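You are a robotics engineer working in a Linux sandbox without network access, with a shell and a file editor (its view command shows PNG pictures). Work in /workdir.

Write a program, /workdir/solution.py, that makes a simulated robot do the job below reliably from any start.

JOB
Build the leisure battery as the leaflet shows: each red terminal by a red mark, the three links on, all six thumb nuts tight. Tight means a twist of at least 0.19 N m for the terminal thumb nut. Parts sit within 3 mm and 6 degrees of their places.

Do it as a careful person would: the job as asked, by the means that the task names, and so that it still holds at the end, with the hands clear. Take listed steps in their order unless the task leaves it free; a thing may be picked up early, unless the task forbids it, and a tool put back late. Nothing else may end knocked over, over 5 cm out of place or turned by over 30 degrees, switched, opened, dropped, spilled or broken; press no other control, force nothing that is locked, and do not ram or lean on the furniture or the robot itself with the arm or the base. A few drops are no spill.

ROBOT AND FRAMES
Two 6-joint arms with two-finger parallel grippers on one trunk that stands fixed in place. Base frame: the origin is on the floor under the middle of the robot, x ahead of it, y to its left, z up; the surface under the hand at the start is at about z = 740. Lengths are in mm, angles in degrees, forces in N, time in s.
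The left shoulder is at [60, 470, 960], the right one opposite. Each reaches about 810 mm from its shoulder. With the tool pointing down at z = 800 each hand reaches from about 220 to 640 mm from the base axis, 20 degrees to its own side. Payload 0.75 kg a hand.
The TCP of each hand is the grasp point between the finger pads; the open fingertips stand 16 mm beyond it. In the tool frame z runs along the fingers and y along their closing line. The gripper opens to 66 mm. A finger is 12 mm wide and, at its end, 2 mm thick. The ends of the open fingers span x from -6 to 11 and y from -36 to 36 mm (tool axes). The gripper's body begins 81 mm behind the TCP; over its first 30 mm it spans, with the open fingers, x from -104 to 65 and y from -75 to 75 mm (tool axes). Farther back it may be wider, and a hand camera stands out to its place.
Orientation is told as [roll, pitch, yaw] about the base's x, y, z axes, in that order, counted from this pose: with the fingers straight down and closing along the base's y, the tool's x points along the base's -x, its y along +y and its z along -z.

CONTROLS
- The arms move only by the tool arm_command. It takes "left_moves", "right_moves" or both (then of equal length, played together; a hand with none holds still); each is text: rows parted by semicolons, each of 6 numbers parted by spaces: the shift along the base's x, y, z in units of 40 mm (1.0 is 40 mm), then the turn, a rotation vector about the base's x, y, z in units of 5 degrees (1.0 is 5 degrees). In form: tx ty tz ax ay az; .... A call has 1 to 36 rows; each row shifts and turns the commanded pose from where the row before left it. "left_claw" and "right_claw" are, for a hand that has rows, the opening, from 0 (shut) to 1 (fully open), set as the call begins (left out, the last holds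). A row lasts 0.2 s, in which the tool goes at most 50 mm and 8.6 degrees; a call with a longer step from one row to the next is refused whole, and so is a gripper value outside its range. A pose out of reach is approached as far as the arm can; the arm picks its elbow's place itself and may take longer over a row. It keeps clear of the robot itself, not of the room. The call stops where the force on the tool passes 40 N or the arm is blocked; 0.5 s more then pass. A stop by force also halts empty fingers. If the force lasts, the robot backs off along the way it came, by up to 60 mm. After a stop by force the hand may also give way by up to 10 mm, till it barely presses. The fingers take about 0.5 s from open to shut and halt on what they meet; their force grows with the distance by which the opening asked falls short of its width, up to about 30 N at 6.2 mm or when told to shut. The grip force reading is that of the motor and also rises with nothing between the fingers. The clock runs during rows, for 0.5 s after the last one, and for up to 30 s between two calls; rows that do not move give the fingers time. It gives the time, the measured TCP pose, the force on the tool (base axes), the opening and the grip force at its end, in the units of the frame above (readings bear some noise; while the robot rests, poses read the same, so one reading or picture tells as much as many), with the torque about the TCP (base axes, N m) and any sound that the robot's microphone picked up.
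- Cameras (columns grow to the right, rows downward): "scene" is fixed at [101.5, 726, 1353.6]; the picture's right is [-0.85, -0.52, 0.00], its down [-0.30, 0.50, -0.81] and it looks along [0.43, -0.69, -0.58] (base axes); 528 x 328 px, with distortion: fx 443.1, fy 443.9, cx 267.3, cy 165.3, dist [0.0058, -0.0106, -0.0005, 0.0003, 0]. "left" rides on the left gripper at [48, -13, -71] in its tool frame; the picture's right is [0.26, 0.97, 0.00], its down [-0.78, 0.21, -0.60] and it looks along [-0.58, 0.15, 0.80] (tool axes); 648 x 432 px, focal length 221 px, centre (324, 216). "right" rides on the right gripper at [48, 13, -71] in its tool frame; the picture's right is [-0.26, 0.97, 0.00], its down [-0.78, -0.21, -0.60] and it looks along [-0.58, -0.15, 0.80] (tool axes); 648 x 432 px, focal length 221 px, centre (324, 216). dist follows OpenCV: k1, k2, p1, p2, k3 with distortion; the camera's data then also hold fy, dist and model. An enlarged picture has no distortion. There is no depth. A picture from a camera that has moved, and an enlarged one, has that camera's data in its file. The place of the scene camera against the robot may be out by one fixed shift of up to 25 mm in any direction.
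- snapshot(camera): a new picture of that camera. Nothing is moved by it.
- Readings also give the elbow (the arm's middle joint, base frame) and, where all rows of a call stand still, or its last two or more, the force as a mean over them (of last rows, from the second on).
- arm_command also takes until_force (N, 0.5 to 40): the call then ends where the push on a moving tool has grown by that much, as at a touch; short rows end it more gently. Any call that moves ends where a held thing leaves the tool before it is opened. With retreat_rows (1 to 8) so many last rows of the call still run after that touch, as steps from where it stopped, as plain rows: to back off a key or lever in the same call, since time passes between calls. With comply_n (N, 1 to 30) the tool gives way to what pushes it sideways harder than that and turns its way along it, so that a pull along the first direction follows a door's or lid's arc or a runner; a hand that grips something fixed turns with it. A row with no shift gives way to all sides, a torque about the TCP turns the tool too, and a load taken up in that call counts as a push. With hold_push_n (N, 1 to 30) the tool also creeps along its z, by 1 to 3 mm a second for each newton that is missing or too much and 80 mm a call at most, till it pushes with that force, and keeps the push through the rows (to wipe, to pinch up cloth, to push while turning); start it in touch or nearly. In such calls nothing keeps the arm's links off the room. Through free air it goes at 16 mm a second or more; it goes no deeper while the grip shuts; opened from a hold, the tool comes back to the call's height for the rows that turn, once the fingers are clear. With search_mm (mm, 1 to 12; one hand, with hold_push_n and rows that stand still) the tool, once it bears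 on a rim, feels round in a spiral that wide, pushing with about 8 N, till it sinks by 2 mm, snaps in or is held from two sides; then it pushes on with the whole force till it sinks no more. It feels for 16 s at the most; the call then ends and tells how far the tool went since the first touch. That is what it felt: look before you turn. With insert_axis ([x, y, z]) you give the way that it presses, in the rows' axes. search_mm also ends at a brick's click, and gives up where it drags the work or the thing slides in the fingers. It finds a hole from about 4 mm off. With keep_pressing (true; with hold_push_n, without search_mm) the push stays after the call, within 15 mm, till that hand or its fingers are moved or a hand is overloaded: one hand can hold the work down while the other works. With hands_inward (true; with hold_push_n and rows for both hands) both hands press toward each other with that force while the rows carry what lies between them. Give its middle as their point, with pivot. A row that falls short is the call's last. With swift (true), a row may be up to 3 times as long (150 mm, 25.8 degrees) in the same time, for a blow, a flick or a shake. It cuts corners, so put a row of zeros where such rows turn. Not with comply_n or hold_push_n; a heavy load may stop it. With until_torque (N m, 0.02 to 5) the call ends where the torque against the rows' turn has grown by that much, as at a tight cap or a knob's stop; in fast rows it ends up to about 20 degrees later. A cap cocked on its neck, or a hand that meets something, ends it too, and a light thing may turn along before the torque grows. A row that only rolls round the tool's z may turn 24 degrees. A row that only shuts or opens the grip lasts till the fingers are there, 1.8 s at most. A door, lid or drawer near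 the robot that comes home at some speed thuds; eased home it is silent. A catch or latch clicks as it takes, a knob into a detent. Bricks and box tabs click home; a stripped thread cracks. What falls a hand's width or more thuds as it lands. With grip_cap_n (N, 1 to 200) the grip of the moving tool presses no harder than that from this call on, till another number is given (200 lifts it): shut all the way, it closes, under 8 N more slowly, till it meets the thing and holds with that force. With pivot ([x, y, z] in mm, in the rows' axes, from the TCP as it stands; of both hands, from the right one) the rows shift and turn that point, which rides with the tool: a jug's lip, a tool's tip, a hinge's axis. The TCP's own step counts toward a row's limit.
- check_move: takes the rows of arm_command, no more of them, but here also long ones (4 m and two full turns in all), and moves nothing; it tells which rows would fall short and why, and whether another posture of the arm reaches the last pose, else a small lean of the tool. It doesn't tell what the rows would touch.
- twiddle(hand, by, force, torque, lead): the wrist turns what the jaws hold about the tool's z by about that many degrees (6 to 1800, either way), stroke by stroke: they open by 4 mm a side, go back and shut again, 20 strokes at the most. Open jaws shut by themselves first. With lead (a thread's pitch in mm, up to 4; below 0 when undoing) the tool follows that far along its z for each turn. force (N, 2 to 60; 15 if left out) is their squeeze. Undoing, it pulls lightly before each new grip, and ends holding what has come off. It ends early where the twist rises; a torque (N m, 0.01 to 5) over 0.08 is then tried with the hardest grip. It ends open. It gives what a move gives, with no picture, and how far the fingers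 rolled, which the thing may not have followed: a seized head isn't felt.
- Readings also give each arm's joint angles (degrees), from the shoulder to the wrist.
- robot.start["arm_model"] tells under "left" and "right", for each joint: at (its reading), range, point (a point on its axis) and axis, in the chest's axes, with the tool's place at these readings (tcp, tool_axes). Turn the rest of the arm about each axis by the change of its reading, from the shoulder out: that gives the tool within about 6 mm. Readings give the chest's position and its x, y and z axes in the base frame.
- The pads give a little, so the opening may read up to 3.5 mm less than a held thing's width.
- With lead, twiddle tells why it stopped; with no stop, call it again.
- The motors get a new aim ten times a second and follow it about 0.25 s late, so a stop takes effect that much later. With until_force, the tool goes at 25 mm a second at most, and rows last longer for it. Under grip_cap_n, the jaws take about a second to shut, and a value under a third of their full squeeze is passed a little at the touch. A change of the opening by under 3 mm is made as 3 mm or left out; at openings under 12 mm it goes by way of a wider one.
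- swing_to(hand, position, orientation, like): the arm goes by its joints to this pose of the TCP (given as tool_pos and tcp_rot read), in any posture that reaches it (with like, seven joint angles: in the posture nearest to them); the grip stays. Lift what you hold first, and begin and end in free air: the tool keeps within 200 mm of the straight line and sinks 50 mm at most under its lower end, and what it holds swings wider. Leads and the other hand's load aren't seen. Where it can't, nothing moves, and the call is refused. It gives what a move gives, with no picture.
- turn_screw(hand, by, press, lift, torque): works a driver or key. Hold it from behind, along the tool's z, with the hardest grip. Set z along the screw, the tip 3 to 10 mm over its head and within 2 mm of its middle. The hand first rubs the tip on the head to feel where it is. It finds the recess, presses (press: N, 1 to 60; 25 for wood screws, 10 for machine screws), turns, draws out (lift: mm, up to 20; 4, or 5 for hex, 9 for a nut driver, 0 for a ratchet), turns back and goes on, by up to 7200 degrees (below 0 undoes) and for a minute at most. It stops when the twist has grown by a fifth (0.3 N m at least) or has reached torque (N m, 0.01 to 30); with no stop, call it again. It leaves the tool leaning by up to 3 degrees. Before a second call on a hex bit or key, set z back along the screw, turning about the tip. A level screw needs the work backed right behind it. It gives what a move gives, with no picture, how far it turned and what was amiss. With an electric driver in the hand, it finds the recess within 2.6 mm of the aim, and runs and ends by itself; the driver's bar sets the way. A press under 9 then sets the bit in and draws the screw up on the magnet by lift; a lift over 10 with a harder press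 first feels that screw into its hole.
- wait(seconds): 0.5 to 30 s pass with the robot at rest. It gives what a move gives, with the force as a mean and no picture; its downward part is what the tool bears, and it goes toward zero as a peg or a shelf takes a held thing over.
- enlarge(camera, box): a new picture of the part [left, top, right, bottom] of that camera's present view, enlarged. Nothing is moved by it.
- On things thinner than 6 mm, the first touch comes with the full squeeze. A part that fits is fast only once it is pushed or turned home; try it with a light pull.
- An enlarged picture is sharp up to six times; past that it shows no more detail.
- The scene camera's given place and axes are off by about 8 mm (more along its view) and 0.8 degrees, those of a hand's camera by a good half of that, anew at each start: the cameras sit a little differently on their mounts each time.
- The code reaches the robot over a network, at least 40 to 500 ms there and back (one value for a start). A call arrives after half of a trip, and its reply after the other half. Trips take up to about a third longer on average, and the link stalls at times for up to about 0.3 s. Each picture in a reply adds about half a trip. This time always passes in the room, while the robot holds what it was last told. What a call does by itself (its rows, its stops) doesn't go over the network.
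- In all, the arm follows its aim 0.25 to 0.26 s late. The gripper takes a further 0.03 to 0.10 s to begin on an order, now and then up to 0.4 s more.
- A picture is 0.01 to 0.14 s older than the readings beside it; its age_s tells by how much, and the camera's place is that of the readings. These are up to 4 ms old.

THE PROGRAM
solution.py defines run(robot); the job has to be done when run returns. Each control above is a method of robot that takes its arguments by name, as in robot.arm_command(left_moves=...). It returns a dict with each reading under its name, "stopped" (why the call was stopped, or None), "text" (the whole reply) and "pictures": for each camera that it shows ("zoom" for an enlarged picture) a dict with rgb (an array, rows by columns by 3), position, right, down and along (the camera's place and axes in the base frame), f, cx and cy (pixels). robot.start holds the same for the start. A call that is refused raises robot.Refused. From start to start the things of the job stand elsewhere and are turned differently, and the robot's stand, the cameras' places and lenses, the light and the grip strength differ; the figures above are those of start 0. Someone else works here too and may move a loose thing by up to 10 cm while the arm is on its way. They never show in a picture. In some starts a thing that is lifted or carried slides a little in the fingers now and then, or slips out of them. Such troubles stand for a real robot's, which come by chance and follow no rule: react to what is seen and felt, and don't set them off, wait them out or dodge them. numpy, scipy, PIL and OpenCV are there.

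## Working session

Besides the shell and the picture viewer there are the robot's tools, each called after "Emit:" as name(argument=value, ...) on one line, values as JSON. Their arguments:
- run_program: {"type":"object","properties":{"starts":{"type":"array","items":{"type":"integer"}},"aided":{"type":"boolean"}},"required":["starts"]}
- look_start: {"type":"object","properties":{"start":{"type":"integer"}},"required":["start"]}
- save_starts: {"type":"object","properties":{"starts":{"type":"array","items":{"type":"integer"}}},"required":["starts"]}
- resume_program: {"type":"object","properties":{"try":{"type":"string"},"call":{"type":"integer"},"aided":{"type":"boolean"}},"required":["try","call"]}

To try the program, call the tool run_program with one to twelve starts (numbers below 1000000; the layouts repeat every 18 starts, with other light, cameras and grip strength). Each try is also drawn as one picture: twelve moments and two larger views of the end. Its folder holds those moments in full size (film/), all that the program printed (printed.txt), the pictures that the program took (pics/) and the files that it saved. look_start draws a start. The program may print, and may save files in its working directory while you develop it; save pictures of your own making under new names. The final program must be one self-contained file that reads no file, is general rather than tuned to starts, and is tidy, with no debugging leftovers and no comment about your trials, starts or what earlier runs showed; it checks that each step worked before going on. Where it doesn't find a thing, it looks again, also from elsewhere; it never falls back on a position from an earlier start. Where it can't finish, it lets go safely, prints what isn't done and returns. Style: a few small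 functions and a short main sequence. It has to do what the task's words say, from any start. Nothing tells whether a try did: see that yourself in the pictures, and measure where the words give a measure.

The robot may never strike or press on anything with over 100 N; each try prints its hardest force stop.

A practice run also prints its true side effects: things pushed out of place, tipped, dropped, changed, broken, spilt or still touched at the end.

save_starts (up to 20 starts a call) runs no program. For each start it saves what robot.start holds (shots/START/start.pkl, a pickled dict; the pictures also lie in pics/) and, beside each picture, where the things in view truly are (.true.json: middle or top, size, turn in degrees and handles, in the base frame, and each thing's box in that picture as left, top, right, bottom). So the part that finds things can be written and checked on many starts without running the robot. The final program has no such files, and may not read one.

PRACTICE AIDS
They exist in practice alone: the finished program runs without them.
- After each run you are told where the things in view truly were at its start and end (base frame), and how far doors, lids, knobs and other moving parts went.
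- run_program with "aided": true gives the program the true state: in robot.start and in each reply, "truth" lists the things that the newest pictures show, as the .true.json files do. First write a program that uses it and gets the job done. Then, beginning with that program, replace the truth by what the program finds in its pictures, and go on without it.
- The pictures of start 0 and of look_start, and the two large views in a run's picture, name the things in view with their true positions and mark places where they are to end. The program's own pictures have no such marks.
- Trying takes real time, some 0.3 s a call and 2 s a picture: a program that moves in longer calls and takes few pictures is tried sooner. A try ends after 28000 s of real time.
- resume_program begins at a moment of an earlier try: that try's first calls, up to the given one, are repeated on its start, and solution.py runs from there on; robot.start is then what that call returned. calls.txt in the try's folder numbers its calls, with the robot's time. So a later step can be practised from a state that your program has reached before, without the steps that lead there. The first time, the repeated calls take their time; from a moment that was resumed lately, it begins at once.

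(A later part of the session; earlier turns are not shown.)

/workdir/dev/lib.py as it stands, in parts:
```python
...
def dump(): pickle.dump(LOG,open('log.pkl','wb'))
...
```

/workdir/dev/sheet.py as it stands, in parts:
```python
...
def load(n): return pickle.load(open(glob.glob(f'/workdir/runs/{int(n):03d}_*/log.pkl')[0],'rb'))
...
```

View /workdir/tmp/a.png

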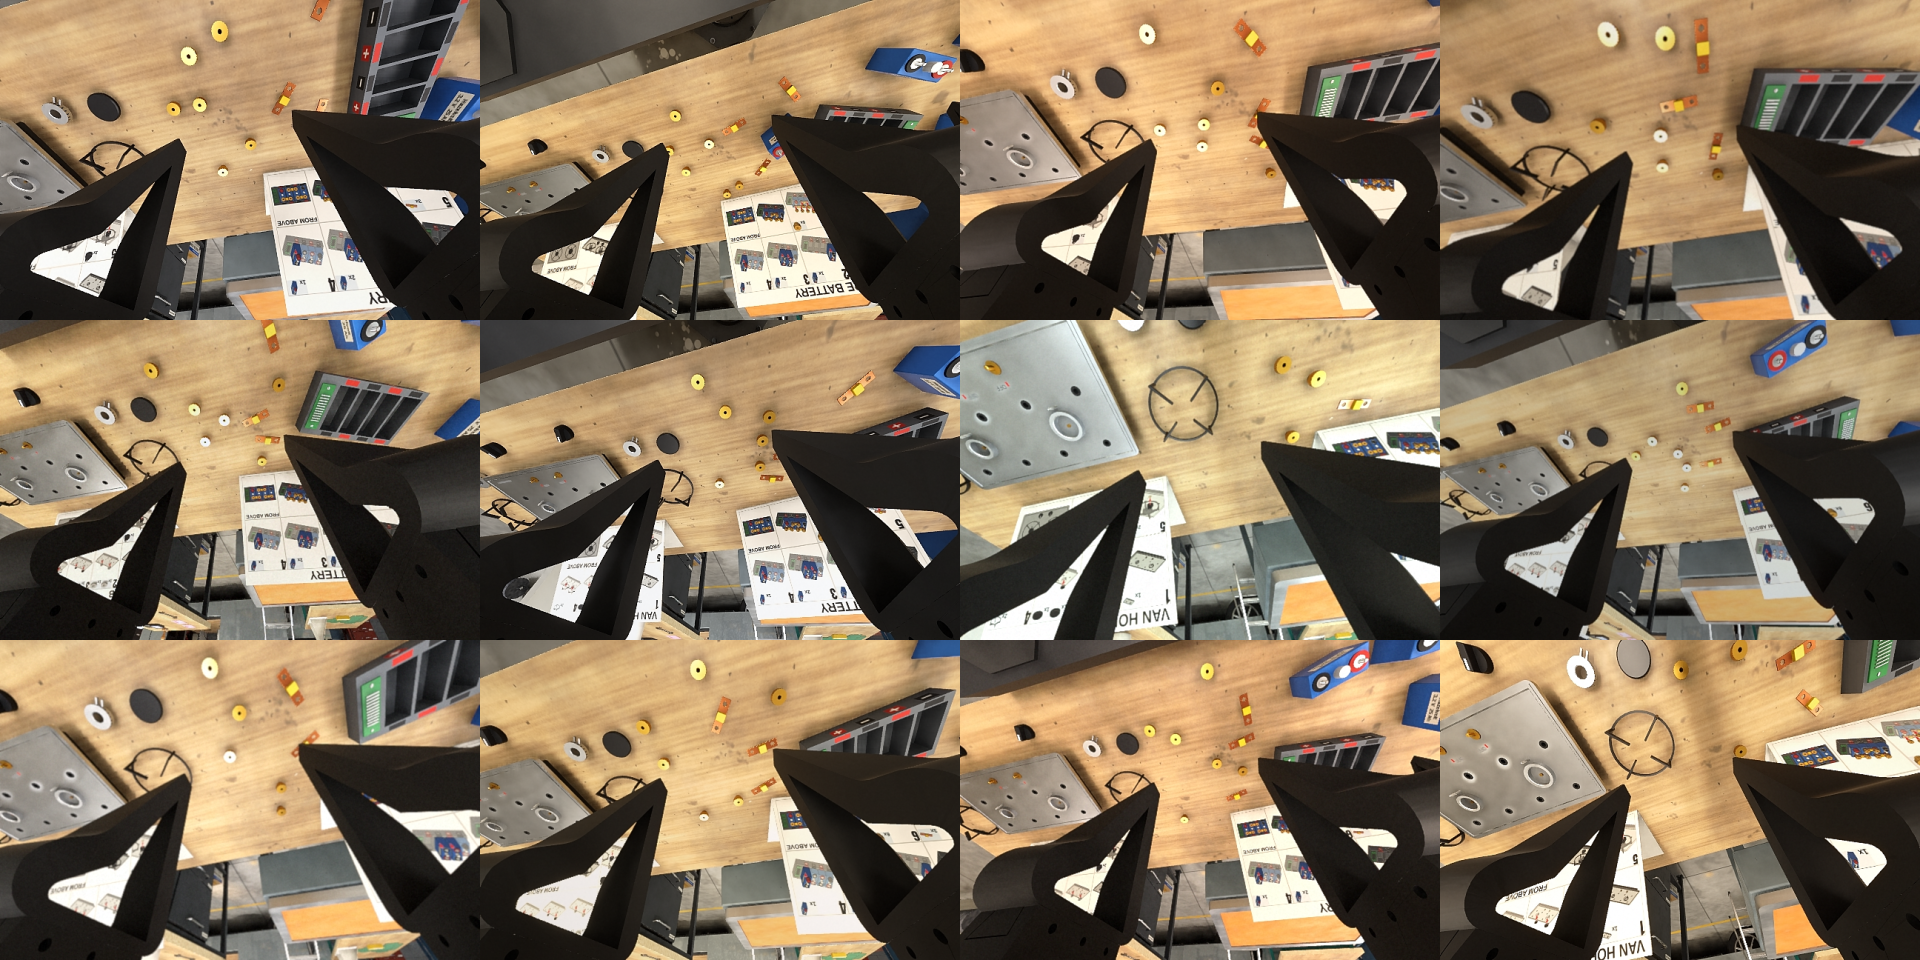

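View /workdir/tmp/s.png

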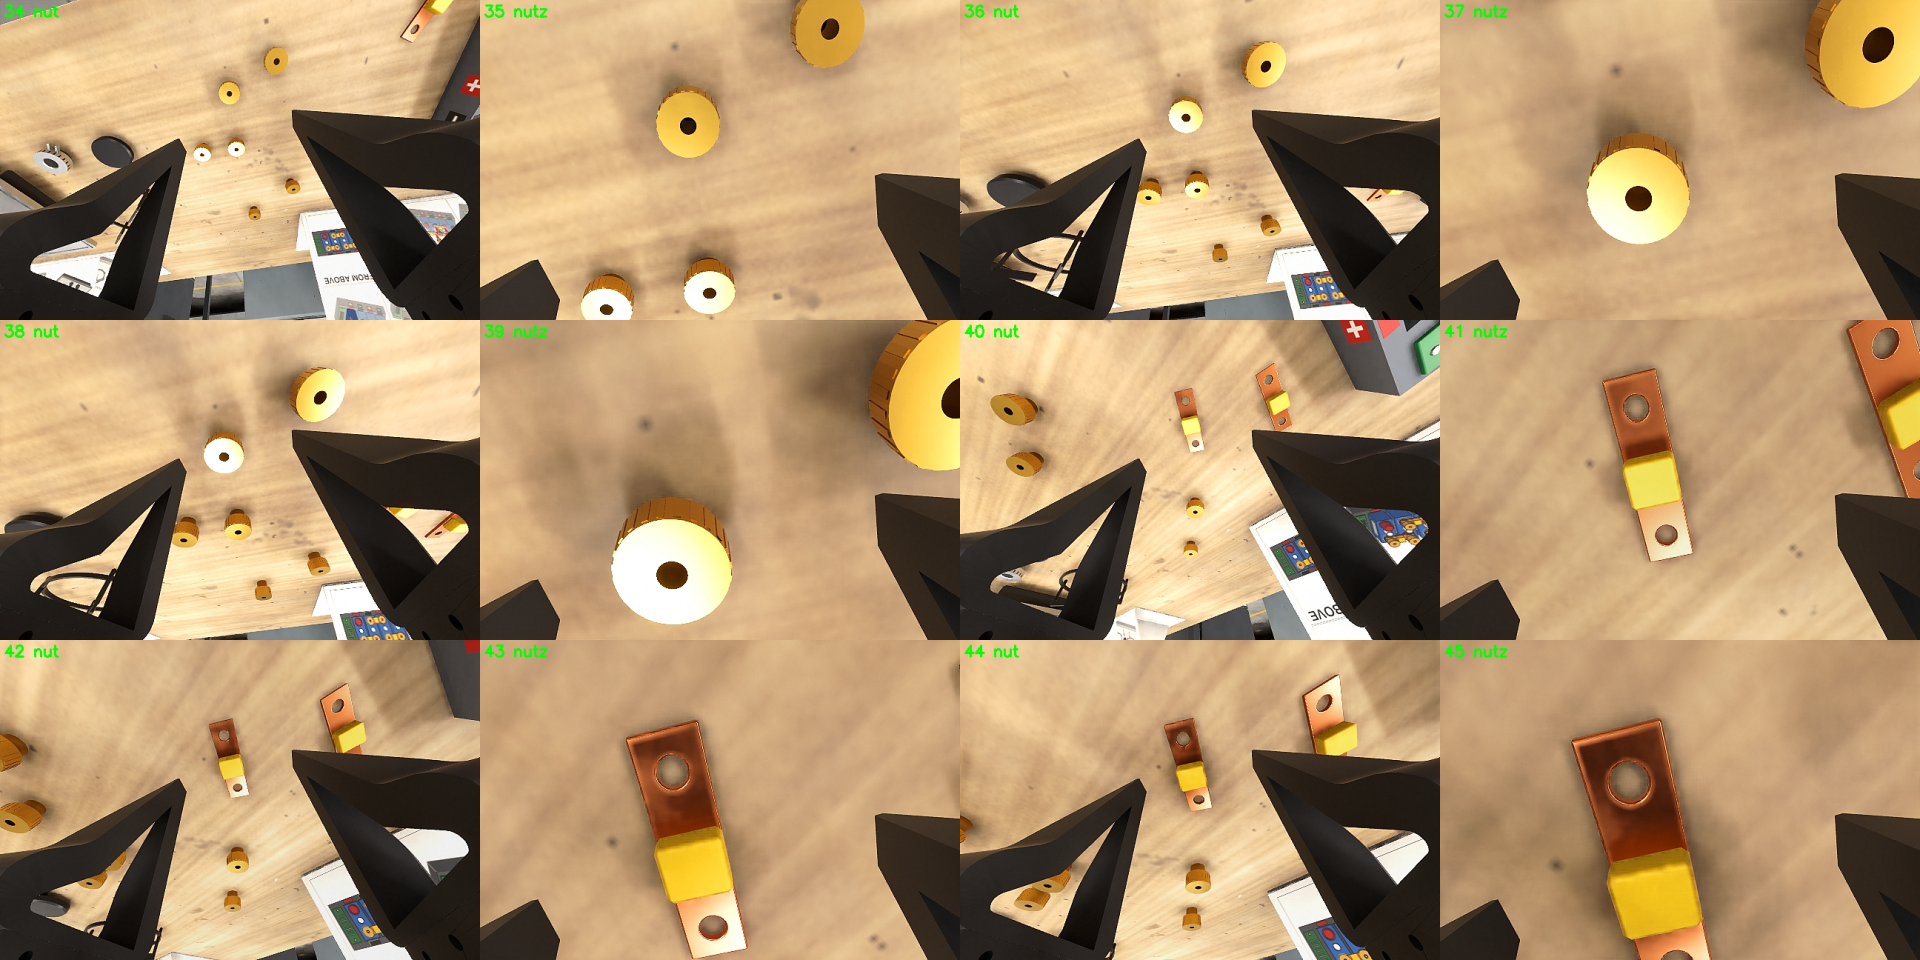

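```bash
cd /workdir; df -h . | tail -1; du -sh runs; ls runs/009_start0 runs/009_start0/pics | head -20; head -5 runs/009_start0/calls.txt; python3 - <<'E'
import pickle,numpy as np
for s in range(18):
    d=pickle.load(open(f'/workdir/shots/{s}/start.pkl','rb'))
    print(s,d['left_tool_pos'],d['left_tcp_rot'],d['right_tool_pos'],d['right_tcp_rot'],d['chest position'],d['chest axes'][0])
print(d['arm_model']['left'])
print(d.keys())
E
```

```text
/dev/vda        252G  1.7G   80G   3% /
162M	runs
runs/009_start0:
calls.txt
film
film.png
out.pkl
pics
printed.txt
solution.py

runs/009_start0/pics:
000_left.json
000_left.png
000_right.json
000_right.png
000_scene.json
000_scene.png
002_zoom.json
002_zoom.png
005_left.json
005_left.png
1 1.6 s arm_command
2 1.6 s enlarge
3 5.5 s arm_command
4 5.6 s snapshot
5 7.1 s arm_command
0 [322.5, 144.1, 1032.9] [0.7, 0.5, -0.3] [374.7, -183.4, 1010.2] [-0.7, 0.7, 0.2] [0.1, -0.1, 959.9] [1.0, -0.0004, 0.0]
1 [324.3, 138.2, 1004.5] [0.6, 0.6, -0.2] [263.3, -119.0, 1070.3] [-0.8, 0.4, 0.2] [-0.0, 0.0, 959.9] [1.0, -0.0004, 0.0]
2 [286.7, 27.2, 1052.8] [0.9, 0.5, -0.4] [347.5, -312.4, 1015.8] [-0.4, 0.6, 0.1] [-0.1, -0.1, 960.0] [1.0, -0.0004, 0.0]
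3 [364.3, 267.1, 1075.2] [0.6, 0.7, -0.1] [349.3, -44.2, 963.7] [-0.8, 0.6, 0.2] [-0.2, 0.1, 959.9] [1.0, -0.0004, 0.0]
4 [317.5, 155.5, 1035.4] [0.7, 0.5, -0.2] [310.0, -168.6, 1078.2] [-0.6, 0.6, 0.2] [0.1, -0.1, 960.1] [1.0, -0.0004, 0.0]
5 [415.8, 280.4, 1026.1] [0.4, 0.6, -0.1] [277.2, -78.3, 1053.9] [-0.8, 0.3, 0.2] [-0.0, 0.0, 960.0] [1.0, -0.0004, 0.0]
6 [271.4, 98.4, 1072.3] [0.8, 0.6, -0.2] [395.5, -470.3, 1035.2] [0.1, 0.8, 0.0] [-0.1, -0.0, 959.9] [1.0, 0.0, 0.0]
7 [272.6, 94.4, 1071.5] [0.8, 0.6, -0.3] [311.4, -166.9, 1095.0] [-0.7, 0.5, 0.1] [0.1, 0.0, 960.0] [1.0, -0.0004, 0.0]
8 [351.2, 20.5, 1004.3] [0.9, 0.6, -0.3] [372.5, -284.2, 1025.5] [-0.5, 0.7, 0.1] [-0.0, 0.0, 959.9] [1.0, -0.0004, 0.0]
9 [276.1, 84.3, 1074.2] [0.9, 0.5, -0.3] [360.3, -210.7, 1030.5] [-0.6, 0.6, 0.2] [0.0, 0.0, 960.0] [1.0, -0.0004, 0.0]
10 [397.7, 124.0, 965.6] [0.6, 0.7, -0.2] [302.0, -183.7, 1094.0] [-0.7, 0.5, 0.2] [-0.1, 0.1, 960.0] [1.0, -0.0004, 0.0]
11 [286.7, 33.8, 1047.8] [0.9, 0.4, -0.2] [395.4, -470.8, 1035.3] [0.1, 0.8, -0.1] [0.0, 0.2, 960.0] [1.0, 0.0, 0.0]
12 [346.9, 60.5, 964.1] [0.7, 0.5, -0.4] [339.3, -244.1, 1093.3] [-0.6, 0.7, 0.1] [-0.1, -0.2, 959.8] [1.0, -0.0004, 0.0]
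13 [343.6, 73.9, 1014.2] [0.7, 0.7, -0.2] [384.6, -254.5, 1009.0] [-0.5, 0.6, 0.1] [-0.0, 0.1, 959.9] [1.0, -0.0004, 0.0]
14 [371.0, 190.9, 1032.7] [0.5, 0.6, -0.2] [398.7, -120.0, 965.0] [-0.8, 0.6, 0.2] [0.1, -0.1, 960.2] [1.0, 0.0, 0.0]
15 [262.7, 121.6, 1089.3] [0.8, 0.4, -0.1] [380.6, -169.6, 991.3] [-0.7, 0.7, 0.2] [-0.2, -0.1, 960.1] [1.0, -0.0004, 0.0]
16 [349.2, 39.7, 963.6] [0.8, 0.7, -0.3] [333.2, -252.2, 1050.3] [-0.5, 0.6, 0.0] [-0.0, -0.0, 959.9] [1.0, -0.0004, 0.0]
17 [426.1, 325.0, 1039.7] [0.4, 0.8, -0.1] [275.1, -85.4, 1065.5] [-0.8, 0.5, 0.1] [0.0, -0.1, 960.0] [1.0, -0.0004, 0.0]
{'at': [21.61, 7.23, 0.0, 84.81, -0.06, 88.85, 21.48], 'range': [[-175.0, 175.0], [-104.0, 70.0], [0.0, 0.0], [2.0, 178.0], [-175.0, 175.0], [-105.0, 126.0], [-175.0, 175.0]], 'point': [[60.0, 470.0, -48.0], [60.0, 470.0, 0.0], [60.0, 470.0, 0.0], [150.0, 434.3, 290.1], [335.8, 360.7, 283.0], [428.7, 323.9, 279.5], [427.3, 324.6, 174.7]], 'axis': [[0.0, 0.0, -1.0], [0.3683, 0.9297, 0.0], [0.0, 0.0, 0.0], [0.3683, 0.9297, 0.0], [-0.9291, 0.3681, 0.0356], [0.3684, 0.9297, 0.0011], [0.014, -0.0068, 0.9999]], 'slides': [False, False, False, False, False, False, False], 'tcp': [426.0, 325.3, 79.7], 'tool_axes': [[-0.9999, 0.0016, 0.0133], [0.0016, 1.0, 0.0067], [-0.0133, 0.0067, -0.9999]]}
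dict_keys(['stopped', 'text', 't', 'left_tool_pos', 'left_tcp_rot', 'left_contact_force', 'left_wrist_torque', 'left_finger_gap', 'left_gripper_force', 'left_joint angles', 'left_elbow', 'right_tool_pos', 'right_tcp_rot', 'right_contact_force', 'right_wrist_torque', 'right_finger_gap', 'right_gripper_force', 'right_joint angles', 'right_elbow', 'chest position', 'chest axes', 'pictures', 'arm_model'])
```

View /workdir/tmp/scenes1.png

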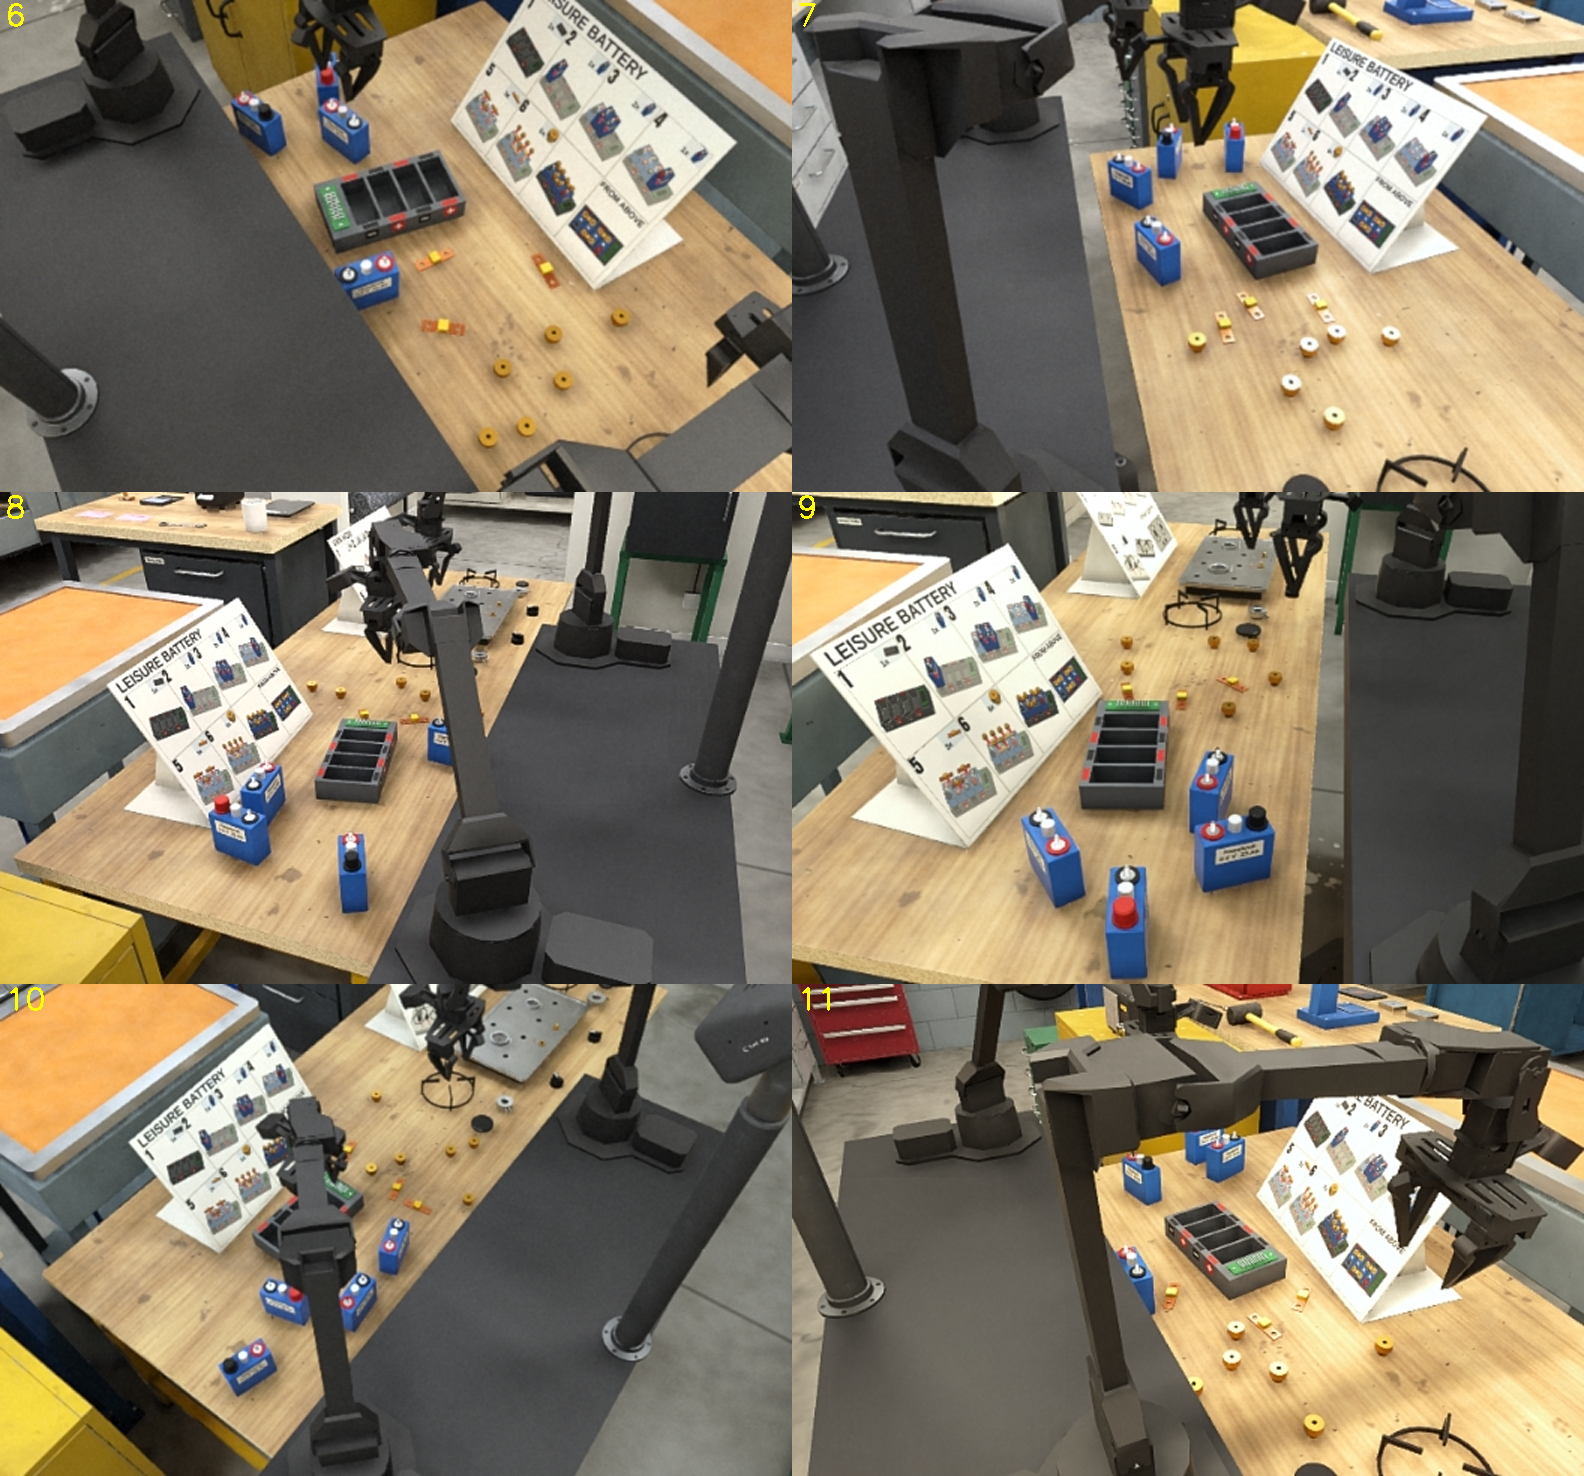

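```bash
cd /workdir; mkdir -p src; cat > src/a_motion.py <<'E'
"""Builds the leisure battery: four cells into the case, three links on, six thumb nuts tight."""
import cv2
import numpy as np
from scipy import ndimage
from scipy.spatial.transform import Rotation

TABLE = 740.0
UP = np.array([0.0, 0.0, 1.0])


class Trouble(Exception):
    """A step did not work out."""


# ---------------------------------------------------------------- geometry

def turn(vector):
    return Rotation.from_rotvec(np.asarray(vector, float), degrees=True).as_matrix()


def turn_of(rotation):
    return Rotation.from_matrix(rotation).as_rotvec(degrees=True)


def frame(position=(0, 0, 0), rotation=np.eye(3)):
    pose = np.eye(4)
    pose[:3, :3], pose[:3, 3] = rotation, position
    return pose


def shift(x=0.0, y=0.0, z=0.0):
    return frame((x, y, z))


def spin(x=0.0, y=0.0, z=0.0):
    return frame(rotation=turn((x, y, z)))


def upright(x, y, yaw=0.0, z=TABLE):
    return shift(x, y, z) @ spin(z=yaw)


def apply(pose, points):
    return np.asarray(points, float) @ pose[:3, :3].T + pose[:3, 3]


def yaw_of(pose):
    return np.degrees(np.arctan2(pose[1, 0], pose[0, 0]))


def lean_of(pose):
    return np.degrees(np.arccos(np.clip(pose[2, 2], -1, 1)))


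def apart(a, b):
    """Level distance between two poses."""
    return float(np.hypot(*(a[:2, 3] - b[:2, 3])))


inv = np.linalg.inv
DOWN = spin(y=180)


# ---------------------------------------------------------------- arms

UPPER_ARM, FOREARM, HAND = np.array([60.0, 0.0, 300.0]), 300.0, 199.7
FRICTION = np.array([0.2, 0.8, 0.35, 0.3, 0.33, 0.3])
SAG = np.array([0.0, -0.5, -0.4, 0.0, 0.0, 0.0])


class Arm:
    """One arm. Poses are true ones as far as known: bias holds how far the joints lie off their readings."""

    def __init__(self, robot, side):
        self.robot, self.side = robot, side
        self.sign = 1 if side == "left" else -1
        self.shoulder = np.array([60.0, 470.0 * self.sign, 960.0])
        along = np.array([-0.5772, 0.1525 * self.sign, 0.8023])
        right = np.array([0.2555 * self.sign, 0.9668, 0.0])
        self.told_mount = frame((47.5, -13 * self.sign, -70.8), np.c_[right, np.cross(along, right), along])
        self.mount = self.told_mount
        self.bias, self.slack = np.zeros(6), np.zeros(6)
        self.read(robot.start)
        self.aim = self.joints + SAG

    def read(self, reply):
        rotation = Rotation.from_euler("xyz", reply[self.side + "_tcp_rot"], degrees=True).as_matrix()
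        self.joints = self.solve(frame(reply[self.side + "_tool_pos"], rotation) @ DOWN)
        self.gap = reply[self.side + "_finger_gap"]
        self.reply = reply

    def forward(self, q):
        upper = turn((0, 0, q[0])) @ turn((0, q[1], 0))
        fore = upper @ turn((0, q[2], 0))
        hand = fore @ turn((q[3], 0, 0)) @ turn((0, q[4], 0)) @ turn((q[5], 0, 0))
        position = self.shoulder + upper @ UPPER_ARM + fore[:, 0] * FOREARM + hand[:, 0] * HAND
        return frame(position, hand @ turn((0, 90, 0)))

    def wrist(self, pose):
        return pose[:3, 3] - pose[:3, 2] * HAND - self.shoulder

    def solve(self, pose):
        w, upper = self.wrist(pose), np.linalg.norm(UPPER_ARM)
        span = min(np.linalg.norm(w), upper + FOREARM - 1e-6)
        rise = np.arctan2(w[2], np.hypot(w[0], w[1]))
        above = np.arccos((upper ** 2 + span ** 2 - FOREARM ** 2) / (2 * upper * span))
        below = np.arccos((FOREARM ** 2 + span ** 2 - upper ** 2) / (2 * FOREARM * span))
        waist, fore = np.degrees([np.arctan2(w[1], w[0]), below - rise])
        shoulder = np.degrees(np.arctan2(UPPER_ARM[2], UPPER_ARM[0]) - rise - above)
        m = (turn((0, 0, waist)) @ turn((0, fore, 0))).T @ pose[:3, :3] @ turn((0, -90, 0))
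        hand = [np.arctan2(m[1, 0], -m[2, 0]), np.arccos(np.clip(m[0, 0], -1, 1)), np.arctan2(m[0, 1], m[0, 2])]
        return np.r_[waist, shoulder, fore - shoulder, np.degrees(hand)]

    @property
    def pose(self):
        return self.forward(self.joints + self.bias)

    def path(self, goal, step):
        """Joint readings along the straight way to the goal, with the wrist turning the way its range allows."""
        first, last = self.joints, self.solve(goal) - self.bias
        a, b = self.forward(first)[:3, 3], self.forward(last)[:3, 3]
        change = last - first
        angle = np.hypot(change[0] - change[5], change[1] + change[2] + change[4]) + abs(change[3])
        count = int(np.ceil(max(np.linalg.norm(b - a) / step, angle / 6.5, 1)))
        shares = np.arange(1, count + 1) / count
        return [self.solve(frame(a + (b - a) * s, self.forward(first + change * s)[:3, :3])) for s in shares]

    def move(self, goal, step=35.0, claw=None, rest=1, **options):
        """Goes straight to the goal, leading each joint by its sag and friction. Tells why it was stopped."""
        lag = self.aim - self.joints - FRICTION * self.slack
        rows, before, told = [], self.joints, self.forward(self.aim)
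        for joints in self.path(goal, step):
            self.slack = np.clip(self.slack + (joints - before) / 0.1, -1, 1)
            self.aim, before = joints + lag + FRICTION * self.slack, joints
            pose = self.forward(self.aim)
            row = np.r_[(pose[:3, 3] - told[:3, 3]) / 40, turn_of(pose[:3, :3] @ told[:3, :3].T) / 5]
            parts = int(np.ceil(max(np.linalg.norm(row[:3]) / 1.24, np.linalg.norm(row[3:]) / 1.7, 1e-9)))
            rows += [row / parts] * parts
            told = pose
        stopped = self.play(rows + [np.zeros(6)] * rest, claw, **options)
        if stopped:
            self.aim, self.slack = self.joints + lag, np.zeros(6)
        return stopped

    def play(self, rows, claw=None, **options):
        if claw is not None:
            options[self.side + "_claw"] = float(np.clip(claw / 66, 0, 1))
        for k in range(0, len(rows), 36):
            options[self.side + "_moves"] = ";".join(" ".join("%.5f" % v for v in row) for row in rows[k:k + 36])
            self.read(self.robot.arm_command(**options))
            if self.reply["stopped"]:
                return self.reply["stopped"]
        return None
E
cat > dev/tap.py <<'E'
"""records every call, for offline replay"""
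import pickle, numpy as np, cv2, time, glob, copy
def pack(r):
    r=dict(r)
    if r.get('pictures'):
        r['pictures']={k:{**P,'rgb':cv2.imencode('.png',np.asarray(P['rgb']),[cv2.IMWRITE_PNG_COMPRESSION,1])[1]} for k,P in r['pictures'].items()}
    return r
def unpack(r):
    r=dict(r)
    if r.get('pictures'):
        r['pictures']={k:{**P,'rgb':cv2.imdecode(P['rgb'],cv2.IMREAD_COLOR)} for k,P in r['pictures'].items()}
    return r
class Tap:
    def __init__(s,robot):
        s.robot=robot; s.start=robot.start; s.Refused=robot.Refused; s.f=open('tap.pkl','wb'); s.n=0; s.put('start',{},robot.start); s.last=robot.start
    def put(s,name,k,r): pickle.dump((name,k,pack(r)),s.f); s.f.flush()
    def note(s,**k): s.put('note',k,{})
    def __getattr__(s,name):
        def f(**k):
            r=getattr(s.robot,name)(**k); s.n+=1; s.put(name,k,r); s.last=r; return r
        return f
def rundir(n): return glob.glob(f'/workdir/runs/{int(n):03d}_*')[0]
def records(n):
    out=[]
    with open(rundir(n)+'/tap.pkl','rb') as f:
        while True:
            try: out.append(pickle.load(f))
            except (EOFError,pickle.UnpicklingError): return out
E
cat > solution.py <<'E'
import sys; sys.path[:0]=['/workdir/dev','/workdir/src']
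from a_motion import *
from tap import Tap
np.set_printoptions(precision=1, suppress=True, linewidth=170)
def run(robot):
    robot=Tap(robot); arms=[Arm(robot,'left'),Arm(robot,'right')]
    seen={}
    def pics(A,tag,boxes,**k):
        robot.note(tag=tag,side=A.side,gap=A.gap,joints=A.joints,**k)
        for r in [robot.snapshot(camera=A.side)]+[robot.enlarge(camera=A.side,box=b) for b in boxes]:
            for t in r.get('truth',[]): seen[(t['name'],tuple(t['centre']))]=t
    def go(A,T,**k):
        A.read(last[0]); s=A.move(T,**k); last[0]=A.reply
        e=A.pose[:3,3]-T[:3,3]; print(A.side,T[:3,3],'err',e,A.joints-A.solve(T),s or '')
    last=[robot.start]
    park=lambda A:upright(300,400*A.sign,0,1080)@DOWN
    for A in arms: go(A,park(A))
    for A in arms:
        for x,y,z,p in ((290,400,1060,0),(290,180,1060,0),(400,130,1040,0),(420,170,1040,-20),(450,380,1060,-15)):
            go(A,upright(x,y*A.sign,0,z)@spin(y=p)@DOWN); pics(A,'survey',[[162,0,486,216]])
        go(A,park(A))
    rng=np.random.default_rng(int(robot.start['left_tool_pos'][0]*10))
    for A in arms:
        n=0
        for k in range(300):
            L=[t for t in seen.values() if 'cell' in t['name'] or 'nut' in t['name']]
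            L=L+[t for t in L if 'case' in t['name']]*4
            t=L[rng.integers(len(L))]; x,y,_=t['centre']; yaw=rng.uniform(-180,180)
            z=max(t['foot_top_z'][1]+rng.uniform(70,130),895)
            T=upright(x,y,yaw,z)@DOWN@shift(-rng.uniform(0,30),0,0)
            if T[0,3]>520 or T[0,3]<280 or np.linalg.norm(A.wrist(T))>580 or abs(A.solve(T)[5])>165: continue
            go(A,T); pics(A,'close',[[162,0,486,216]],thing=t); n+=1
            if n==7: break
        go(A,park(A))
    robot.note(tag='truth',things=list(seen.values()))
E
```

```text
(no output)
```

Emit:
run_program(starts=[1,6], aided=true)

```text
start 1: the program ran to its end; ended at 105 s after 80 calls; force stops 0; side effects: none; picture: runs/010_start1/film.png
truly, at the start (base frame, mm): cell case middle [483.0, 200.0, 764.0], turned 71.0 degrees; minus end cell middle [338.0, 416.0, 791.0], turned -29.0 degrees; link cell middle [338.0, 251.0, 789.0], turned -25.0 degrees; link cell middle [431.0, 7.0, 789.0], turned -148.0 degrees; plus end cell middle [546.0, 444.0, 791.0], turned -83.0 degrees; copper cell link middle [337.0, 41.0, 746.0], turned -146.0 degrees; copper cell link middle [392.0, -104.0, 746.0], turned -72.0 degrees; copper cell link middle [549.0, -47.0, 746.0], turned 139.0 degrees; terminal thumb nut middle [406.0, -292.0, 751.0], turned -116.0 degrees; terminal thumb nut middle [319.0, -234.0, 751.0], turned -77.0 degrees; terminal thumb nut middle [590.0, -132.0, 751.0], turned -158.0 degrees; terminal thumb nut middle [414.0, -180.0, 751.0], turned -72.0 degrees; terminal thumb nut middle [488.0, -275.0, 751.0], turned 150.0 degrees; terminal thumb nut middle [616.0, -179.0, 751.0], turned -77.0 degrees; large burner lid middle [380.0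, -390.0, 747.0], turned -90.0 degrees
truly, at the end (base frame, mm): cell case middle [483.0, 200.0, 764.0], turned 71.0 degrees; minus end cell middle [338.0, 416.0, 791.0], turned -29.0 degrees; link cell middle [338.0, 251.0, 789.0], turned -25.0 degrees; link cell middle [431.0, 7.0, 789.0], turned -148.0 degrees; plus end cell middle [546.0, 444.0, 791.0], turned -83.0 degrees; copper cell link middle [337.0, 41.0, 746.0], turned -146.0 degrees; copper cell link middle [392.0, -104.0, 746.0], turned -72.0 degrees; copper cell link middle [549.0, -47.0, 746.0], turned 139.0 degrees; terminal thumb nut middle [406.0, -292.0, 751.0], turned -116.0 degrees; terminal thumb nut middle [319.0, -234.0, 751.0], turned -77.0 degrees; terminal thumb nut middle [590.0, -132.0, 751.0], turned -158.0 degrees; terminal thumb nut middle [414.0, -180.0, 751.0], turned -72.0 degrees; terminal thumb nut middle [488.0, -275.0, 751.0], turned 150.0 degrees; terminal thumb nut middle [616.0, -179.0, 751.0], turned -77.0 degrees; large burner lid middle [380.0, -390.0, 747.0], turned -90.0 degrees; small burner crown middle [366.0, -477.0, 750.0], turned -130.0 degrees
left [ 300.  400. 1080.] err [-2.8  2.8  3.4] [ 0.3 -0.9  0.1  0.1  0.3  0.3] 
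right [ 300. -400. 1080.] err [-1.4 -1.2  2. ] [-0.5 -0.4 -0.1  0.4  0.3 -0.6] 
left [ 290.  400. 1060.] err [ 1.2 -2.1  0.7] [-0.4  0.2 -0.3  0.1 -0.1 -0.4] 
left [ 290.  180. 1060.] err [-1.7 -2.9 -7.4] [-0.3  1.   0.2 -0.3 -0.1 -0.2] 
left [ 400.  130. 1040.] err [ 4.2  4.5 -2.1] [ 0.6  0.1  0.2  0.3 -0.   0.5] 
left [ 420.  170. 1040.] err [-1.4 -3.3  2.9] [-0.4 -0.3 -0.1  0.1 -0.4 -0.6] 
left [ 450.  380. 1060.] err [-0.5  1.4  2.3] [ 0.5 -0.3 -0.1 -0.7  0.2  0.8] 
left [ 300.  400. 1080.] err [-1.9 -0.4  3.7] [-0.3 -0.6 -0.2  0.   0.3 -0.6] 
right [ 290. -400. 1060.] err [2.7 0.8 1.6] [ 0.2  0.1 -0.4 -0.2 -0.4  0.5] 
right [ 290. -180. 1060.] err [-2.3  3.  -8. ] [ 0.4  1.   0.3  0.3 -0.   0.3] 
right [ 400. -130. 1040.] err [ 4.2 -4.5 -1.6] [-0.6 -0.   0.4 -0.4 -0.3 -0.6] 
right [ 420. -170. 1040.] err [-1.1  3.6  3.2] [ 0.2  0.2 -0.9  0.5  0.6  0. ] 
right [ 450. -380. 1060.] err [-1.1 -2.5  1. ] [-0.3 -0.3  0.2 -0.1  0.2 -0.1] 
right [ 300. -400. 1080.] err [-1.4  0.5  2.3] [ 0.2 -0.9  0.3 -0.  -0.5  0.5] 
left [497.6 184.6 905.9] err [ -1.2   1.3 -12.6] [ 0.1  1.3  0.2 -0.1 -0.1  0.4] 
left [317.5  30.8 895. ] err [-0.4 -1.2  0. ] [-0.2  0.2 -0.3  0.2  0.1 -0.3] 
left [324.4  31.7 895. ] err [ 3.1  1.5 -0.1] [ 0.5  0.2 -0.3 -0.2  0.3  0.1] 
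left [481.4 202.4 895. ] err [-0.1  0.9  1.1] [-0.3 -0.4  0.5  1.1 -0.4 -0.3] 
left [324.  229.6 932.8] err [-1.1 -3.2  3.2] [ 0.  -0.6  0.1 -1.1 -0.5  0.2] 
left [342.7  30.8 895. ] err [-0.8  2.6 -7.5] [-0.1  0.5  0.6  0.4 -0.2  0.1] 
left [345.3 249.6 947.6] err [ 1.1 -0.2  6. ] [ 0.3 -0.8 -0.2 -0.5  0.1  0. ] 
left [ 300.  400. 1080.] err [-1.   1.9  2.6] [-0.3 -0.3 -0.2  0.8  0.5  0.1] 
right [ 510.  -269.1  895. ] err [ -1.1   1.  -11. ] [ 0.1  1.4 -0.1  0.2 -0.1 -0.5] 
right [ 327.2 -252.6  895. ] err [3.9 0.4 3.2] [ 0.1 -0.3 -0.4 -0.9 -0.2  0.5] 
right [ 320.6 -230.   895. ] err [-2.4 -0.7 -3.6] [-0.3  0.5  0.1  1.   0.4 -0.7] 
right [ 484.7 -263.2  895. ] err [ 0.5 -2.6 -0.3] [ 0.   0.3 -0.5 -0.8  0.8  0.4] 
right [ 424.1 -187.3  895. ] err [-1.3  5.1  0.2] [ 0.4 -0.2  0.3  0.4 -1.   0.5] 
right [392.6 -91.5 895. ] err [ 3.2 -3.6 -0.6] [-0.4  0.1 -0.1 -0.3  0.3 -0.5] 
right [ 312.5 -235.5  895. ] err [0.8 1.2 3.5] [-0.  -0.4 -0.2  0.2  0.1  0.2] 
right [ 300. -400. 1080.] err [-2.1 -0.6  1.3] [ 0.2 -0.7  0.3 -0.2 -0.1  0.1]

start 6: the program ran to its end; ended at 114 s after 78 calls; force stops 0; side effects: none; picture: runs/010_start6/film.png
truly, at the start (base frame, mm): cell case middle [343.0, 98.0, 764.0], turned 168.0 degrees; minus end cell middle [229.0, 356.0, 791.0], turned 16.0 degrees; link cell middle [225.0, -29.0, 789.0], turned -101.0 degrees; link cell middle [350.0, 260.0, 789.0], turned 14.0 degrees; plus end cell middle [381.0, 376.0, 791.0], turned 154.0 degrees; copper cell link middle [293.0, -137.0, 746.0], turned -39.0 degrees; copper cell link middle [491.0, -142.0, 746.0], turned -101.0 degrees; copper cell link middle [350.0, -29.0, 746.0], turned 175.0 degrees; terminal thumb nut middle [246.0, -312.0, 751.0],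 turned 123.0 degrees; terminal thumb nut middle [324.0, -242.0, 751.0], turned 11.0 degrees; terminal thumb nut middle [299.0, -328.0, 751.0], turned 126.0 degrees; terminal thumb nut middle [421.0, -240.0, 751.0], turned -53.0 degrees; terminal thumb nut middle [386.0, -304.0, 751.0], turned -17.0 degrees; terminal thumb nut middle [526.0, -273.0, 751.0], turned 126.0 degrees; pan support middle [415.0, -490.0, 764.0], turned -95.0 degrees; large burner lid middle [280.0, -440.0, 747.0], turned -90.0 degrees
truly, at the end (base frame, mm): cell case middle [343.0, 98.0, 764.0], turned 168.0 degrees; minus end cell middle [229.0, 356.0, 791.0], turned 16.0 degrees; link cell middle [225.0, -29.0, 789.0], turned -101.0 degrees; link cell middle [350.0, 260.0, 789.0], turned 14.0 degrees; plus end cell middle [381.0, 376.0, 791.0], turned 154.0 degrees; copper cell link middle [293.0, -137.0, 746.0], turned -39.0 degrees; copper cell link middle [491.0, -142.0, 746.0], turned -101.0 degrees; copper cell link middle [350.0, -29.0, 746.0], turned 175.0 degrees; terminal thumb nut middle [246.0, -312.0, 751.0], turned 123.0 degrees; terminal thumb nut middle [324.0, -242.0, 751.0], turned 11.0 degrees; terminal thumb nut middle [299.0, -328.0, 751.0], turned 126.0 degrees; terminal thumb nut middle [421.0, -240.0, 751.0], turned -53.0 degrees; terminal thumb nut middle [386.0, -304.0, 751.0], turned -17.0 degrees; terminal thumb nut middle [526.0, -273.0, 751.0], turned 126.0 degrees; large burner lid middle [280.0, -440.0, 747.0], turned -90.0 degrees; pan support middle [415.0, -490.0, 764.0], turned -95.0 degrees
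left [ 300.  400. 1080.] err [0.2 3.1 3.6] [ 0.6 -0.3 -0.5  0.1  0.4  0.8] 
right [ 300. -400. 1080.] err [-1.7  0.5  2.9] [ 0.3 -0.4 -0.2 -0.1  0.4  0.5] 
left [ 290.  400. 1060.] err [ 0.8 -0.4  1.4] [ 0.1 -0.3 -0.  -0.1 -0.3 -0.2] 
left [ 290.  180. 1060.] err [-6.  -1.2 -9.1] [-1.   0.4  1.3  0.3 -0.3 -0.8] 
left [ 400.  130. 1040.] err [ 4.1  1.8 -2.3] [ 0.7  0.7 -0.6 -0.5  0.3  0.5] 
left [ 420.  170. 1040.] err [ 0.3 -2.8  3.3] [-0.2 -0.2 -0.3  0.1 -0.4 -0.1] 
left [ 450.  380. 1060.] err [-1.7 -1.3  0.7] [-0.  -0.2  0.1 -0.4  0.2 -0. ] 
left [ 300.  400. 1080.] err [-3.9  1.6  5.8] [-0.1 -1.1 -0.2  0.2  0.6 -0.4] 
right [ 290. -400. 1060.] err [ 2.8 -0.4  2.1] [-0.   0.1 -0.4 -0.3 -0.3 -0.2] 
right [ 290. -180. 1060.] err [ 0.3  3.1 -9.4] [ 0.   1.2  0.2  0.4 -0.4  0. ] 
right [ 400. -130. 1040.] err [ 2.  -4.6 -2. ] [-0.5 -0.2  0.7 -0.2 -0.2 -0.5] 
right [ 420. -170. 1040.] err [0.4 2.1 4.5] [ 0.1 -0.  -0.8  0.2  0.3  0.2] 
right [ 450. -380. 1060.] err [-1.6  3.5  2.3] [ 0.6 -0.1 -0.3 -0.1  0.4  0.3] 
right [ 300. -400. 1080.] err [-2.7  1.1  2. ] [ 0.3 -0.8  0.3  0.1 -0.1  0.8] 
left [356.3 101.3 895. ] err [ -1.5   0.4 -13.5] [-0.2  1.1  0.8  0.3 -1.3  0.2] 
left [341.7  84.6 895. ] err [1.6 1.1 0.3] [ 0.4  0.3 -0.6 -0.4  0.7  0.6] 
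left [357.6  86.5 895. ] err [ 2.5  1.1 -0.2] [ 0.1  0.2 -0.3  0.6  0.1 -0.3] 
left [338.8  89.6 895. ] err [-2.2 -3.   1.1] [-0.2 -0.1 -0.  -0.5 -0.2 -0. ] 
left [347.4  96.4 915.2] err [1.  3.9 0. ] [ 0.2 -0.4  0.6  0.6 -0.1 -0. ] 
left [336.6  75.2 913.2] err [-1.1 -1.2 -0.9] [-0.   0.5 -0.7 -0.4  0.8  0.2] 
left [351.3  88.8 895. ] err [ 2.5  0.6 -0.5] [ 0.2 -0.2  0.4  0.3 -0.8 -0.1] 
left [ 300.  400. 1080.] err [ 1.2 -1.5  6.2] [-0.  -0.4 -0.9 -0.3  0.1  0.4] 
right [ 425.2 -236.4  895. ] err [ 2.4 -5.8 -7.3] [-0.5  0.7  0.4 -0.7 -0.6 -0.9] 
right [ 311.7 -240.3  895. ] err [0.9 2.1 2.2] [-0.2 -0.2 -0.2  0.7 -0.1 -0.2] 
right [330.  -15.5 895. ] err [ 1.2 -1.8 -9.3] [-0.   1.1 -0.2 -0.6  0.1 -0.1] 
right [352.8 -31.1 895. ] err [-0.9 -0.2 -1.1] [-0.1 -0.   0.3  0.3 -0.2  0.4] 
right [ 293.3 -136.5  895. ] err [2.6 1.1 5.4] [-0.  -0.6 -0.2 -0.4 -0.2 -0.4] 
right [ 463.8 -142.3  895. ] err [-0.9 -0.2 -4.4] [-0.2  0.9 -0.8  0.7  1.  -0.1] 
right [ 323.8 -242.1  895. ] err [ 0.7  1.9 -0.3] [ 0.5 -0.2  0.4 -0.7 -1.1  0.1] 
right [ 300. -400. 1080.] err [-7.4 -1.2  4.5] [-0.2 -1.8  0.7  0.5  0.4  0.3]
```

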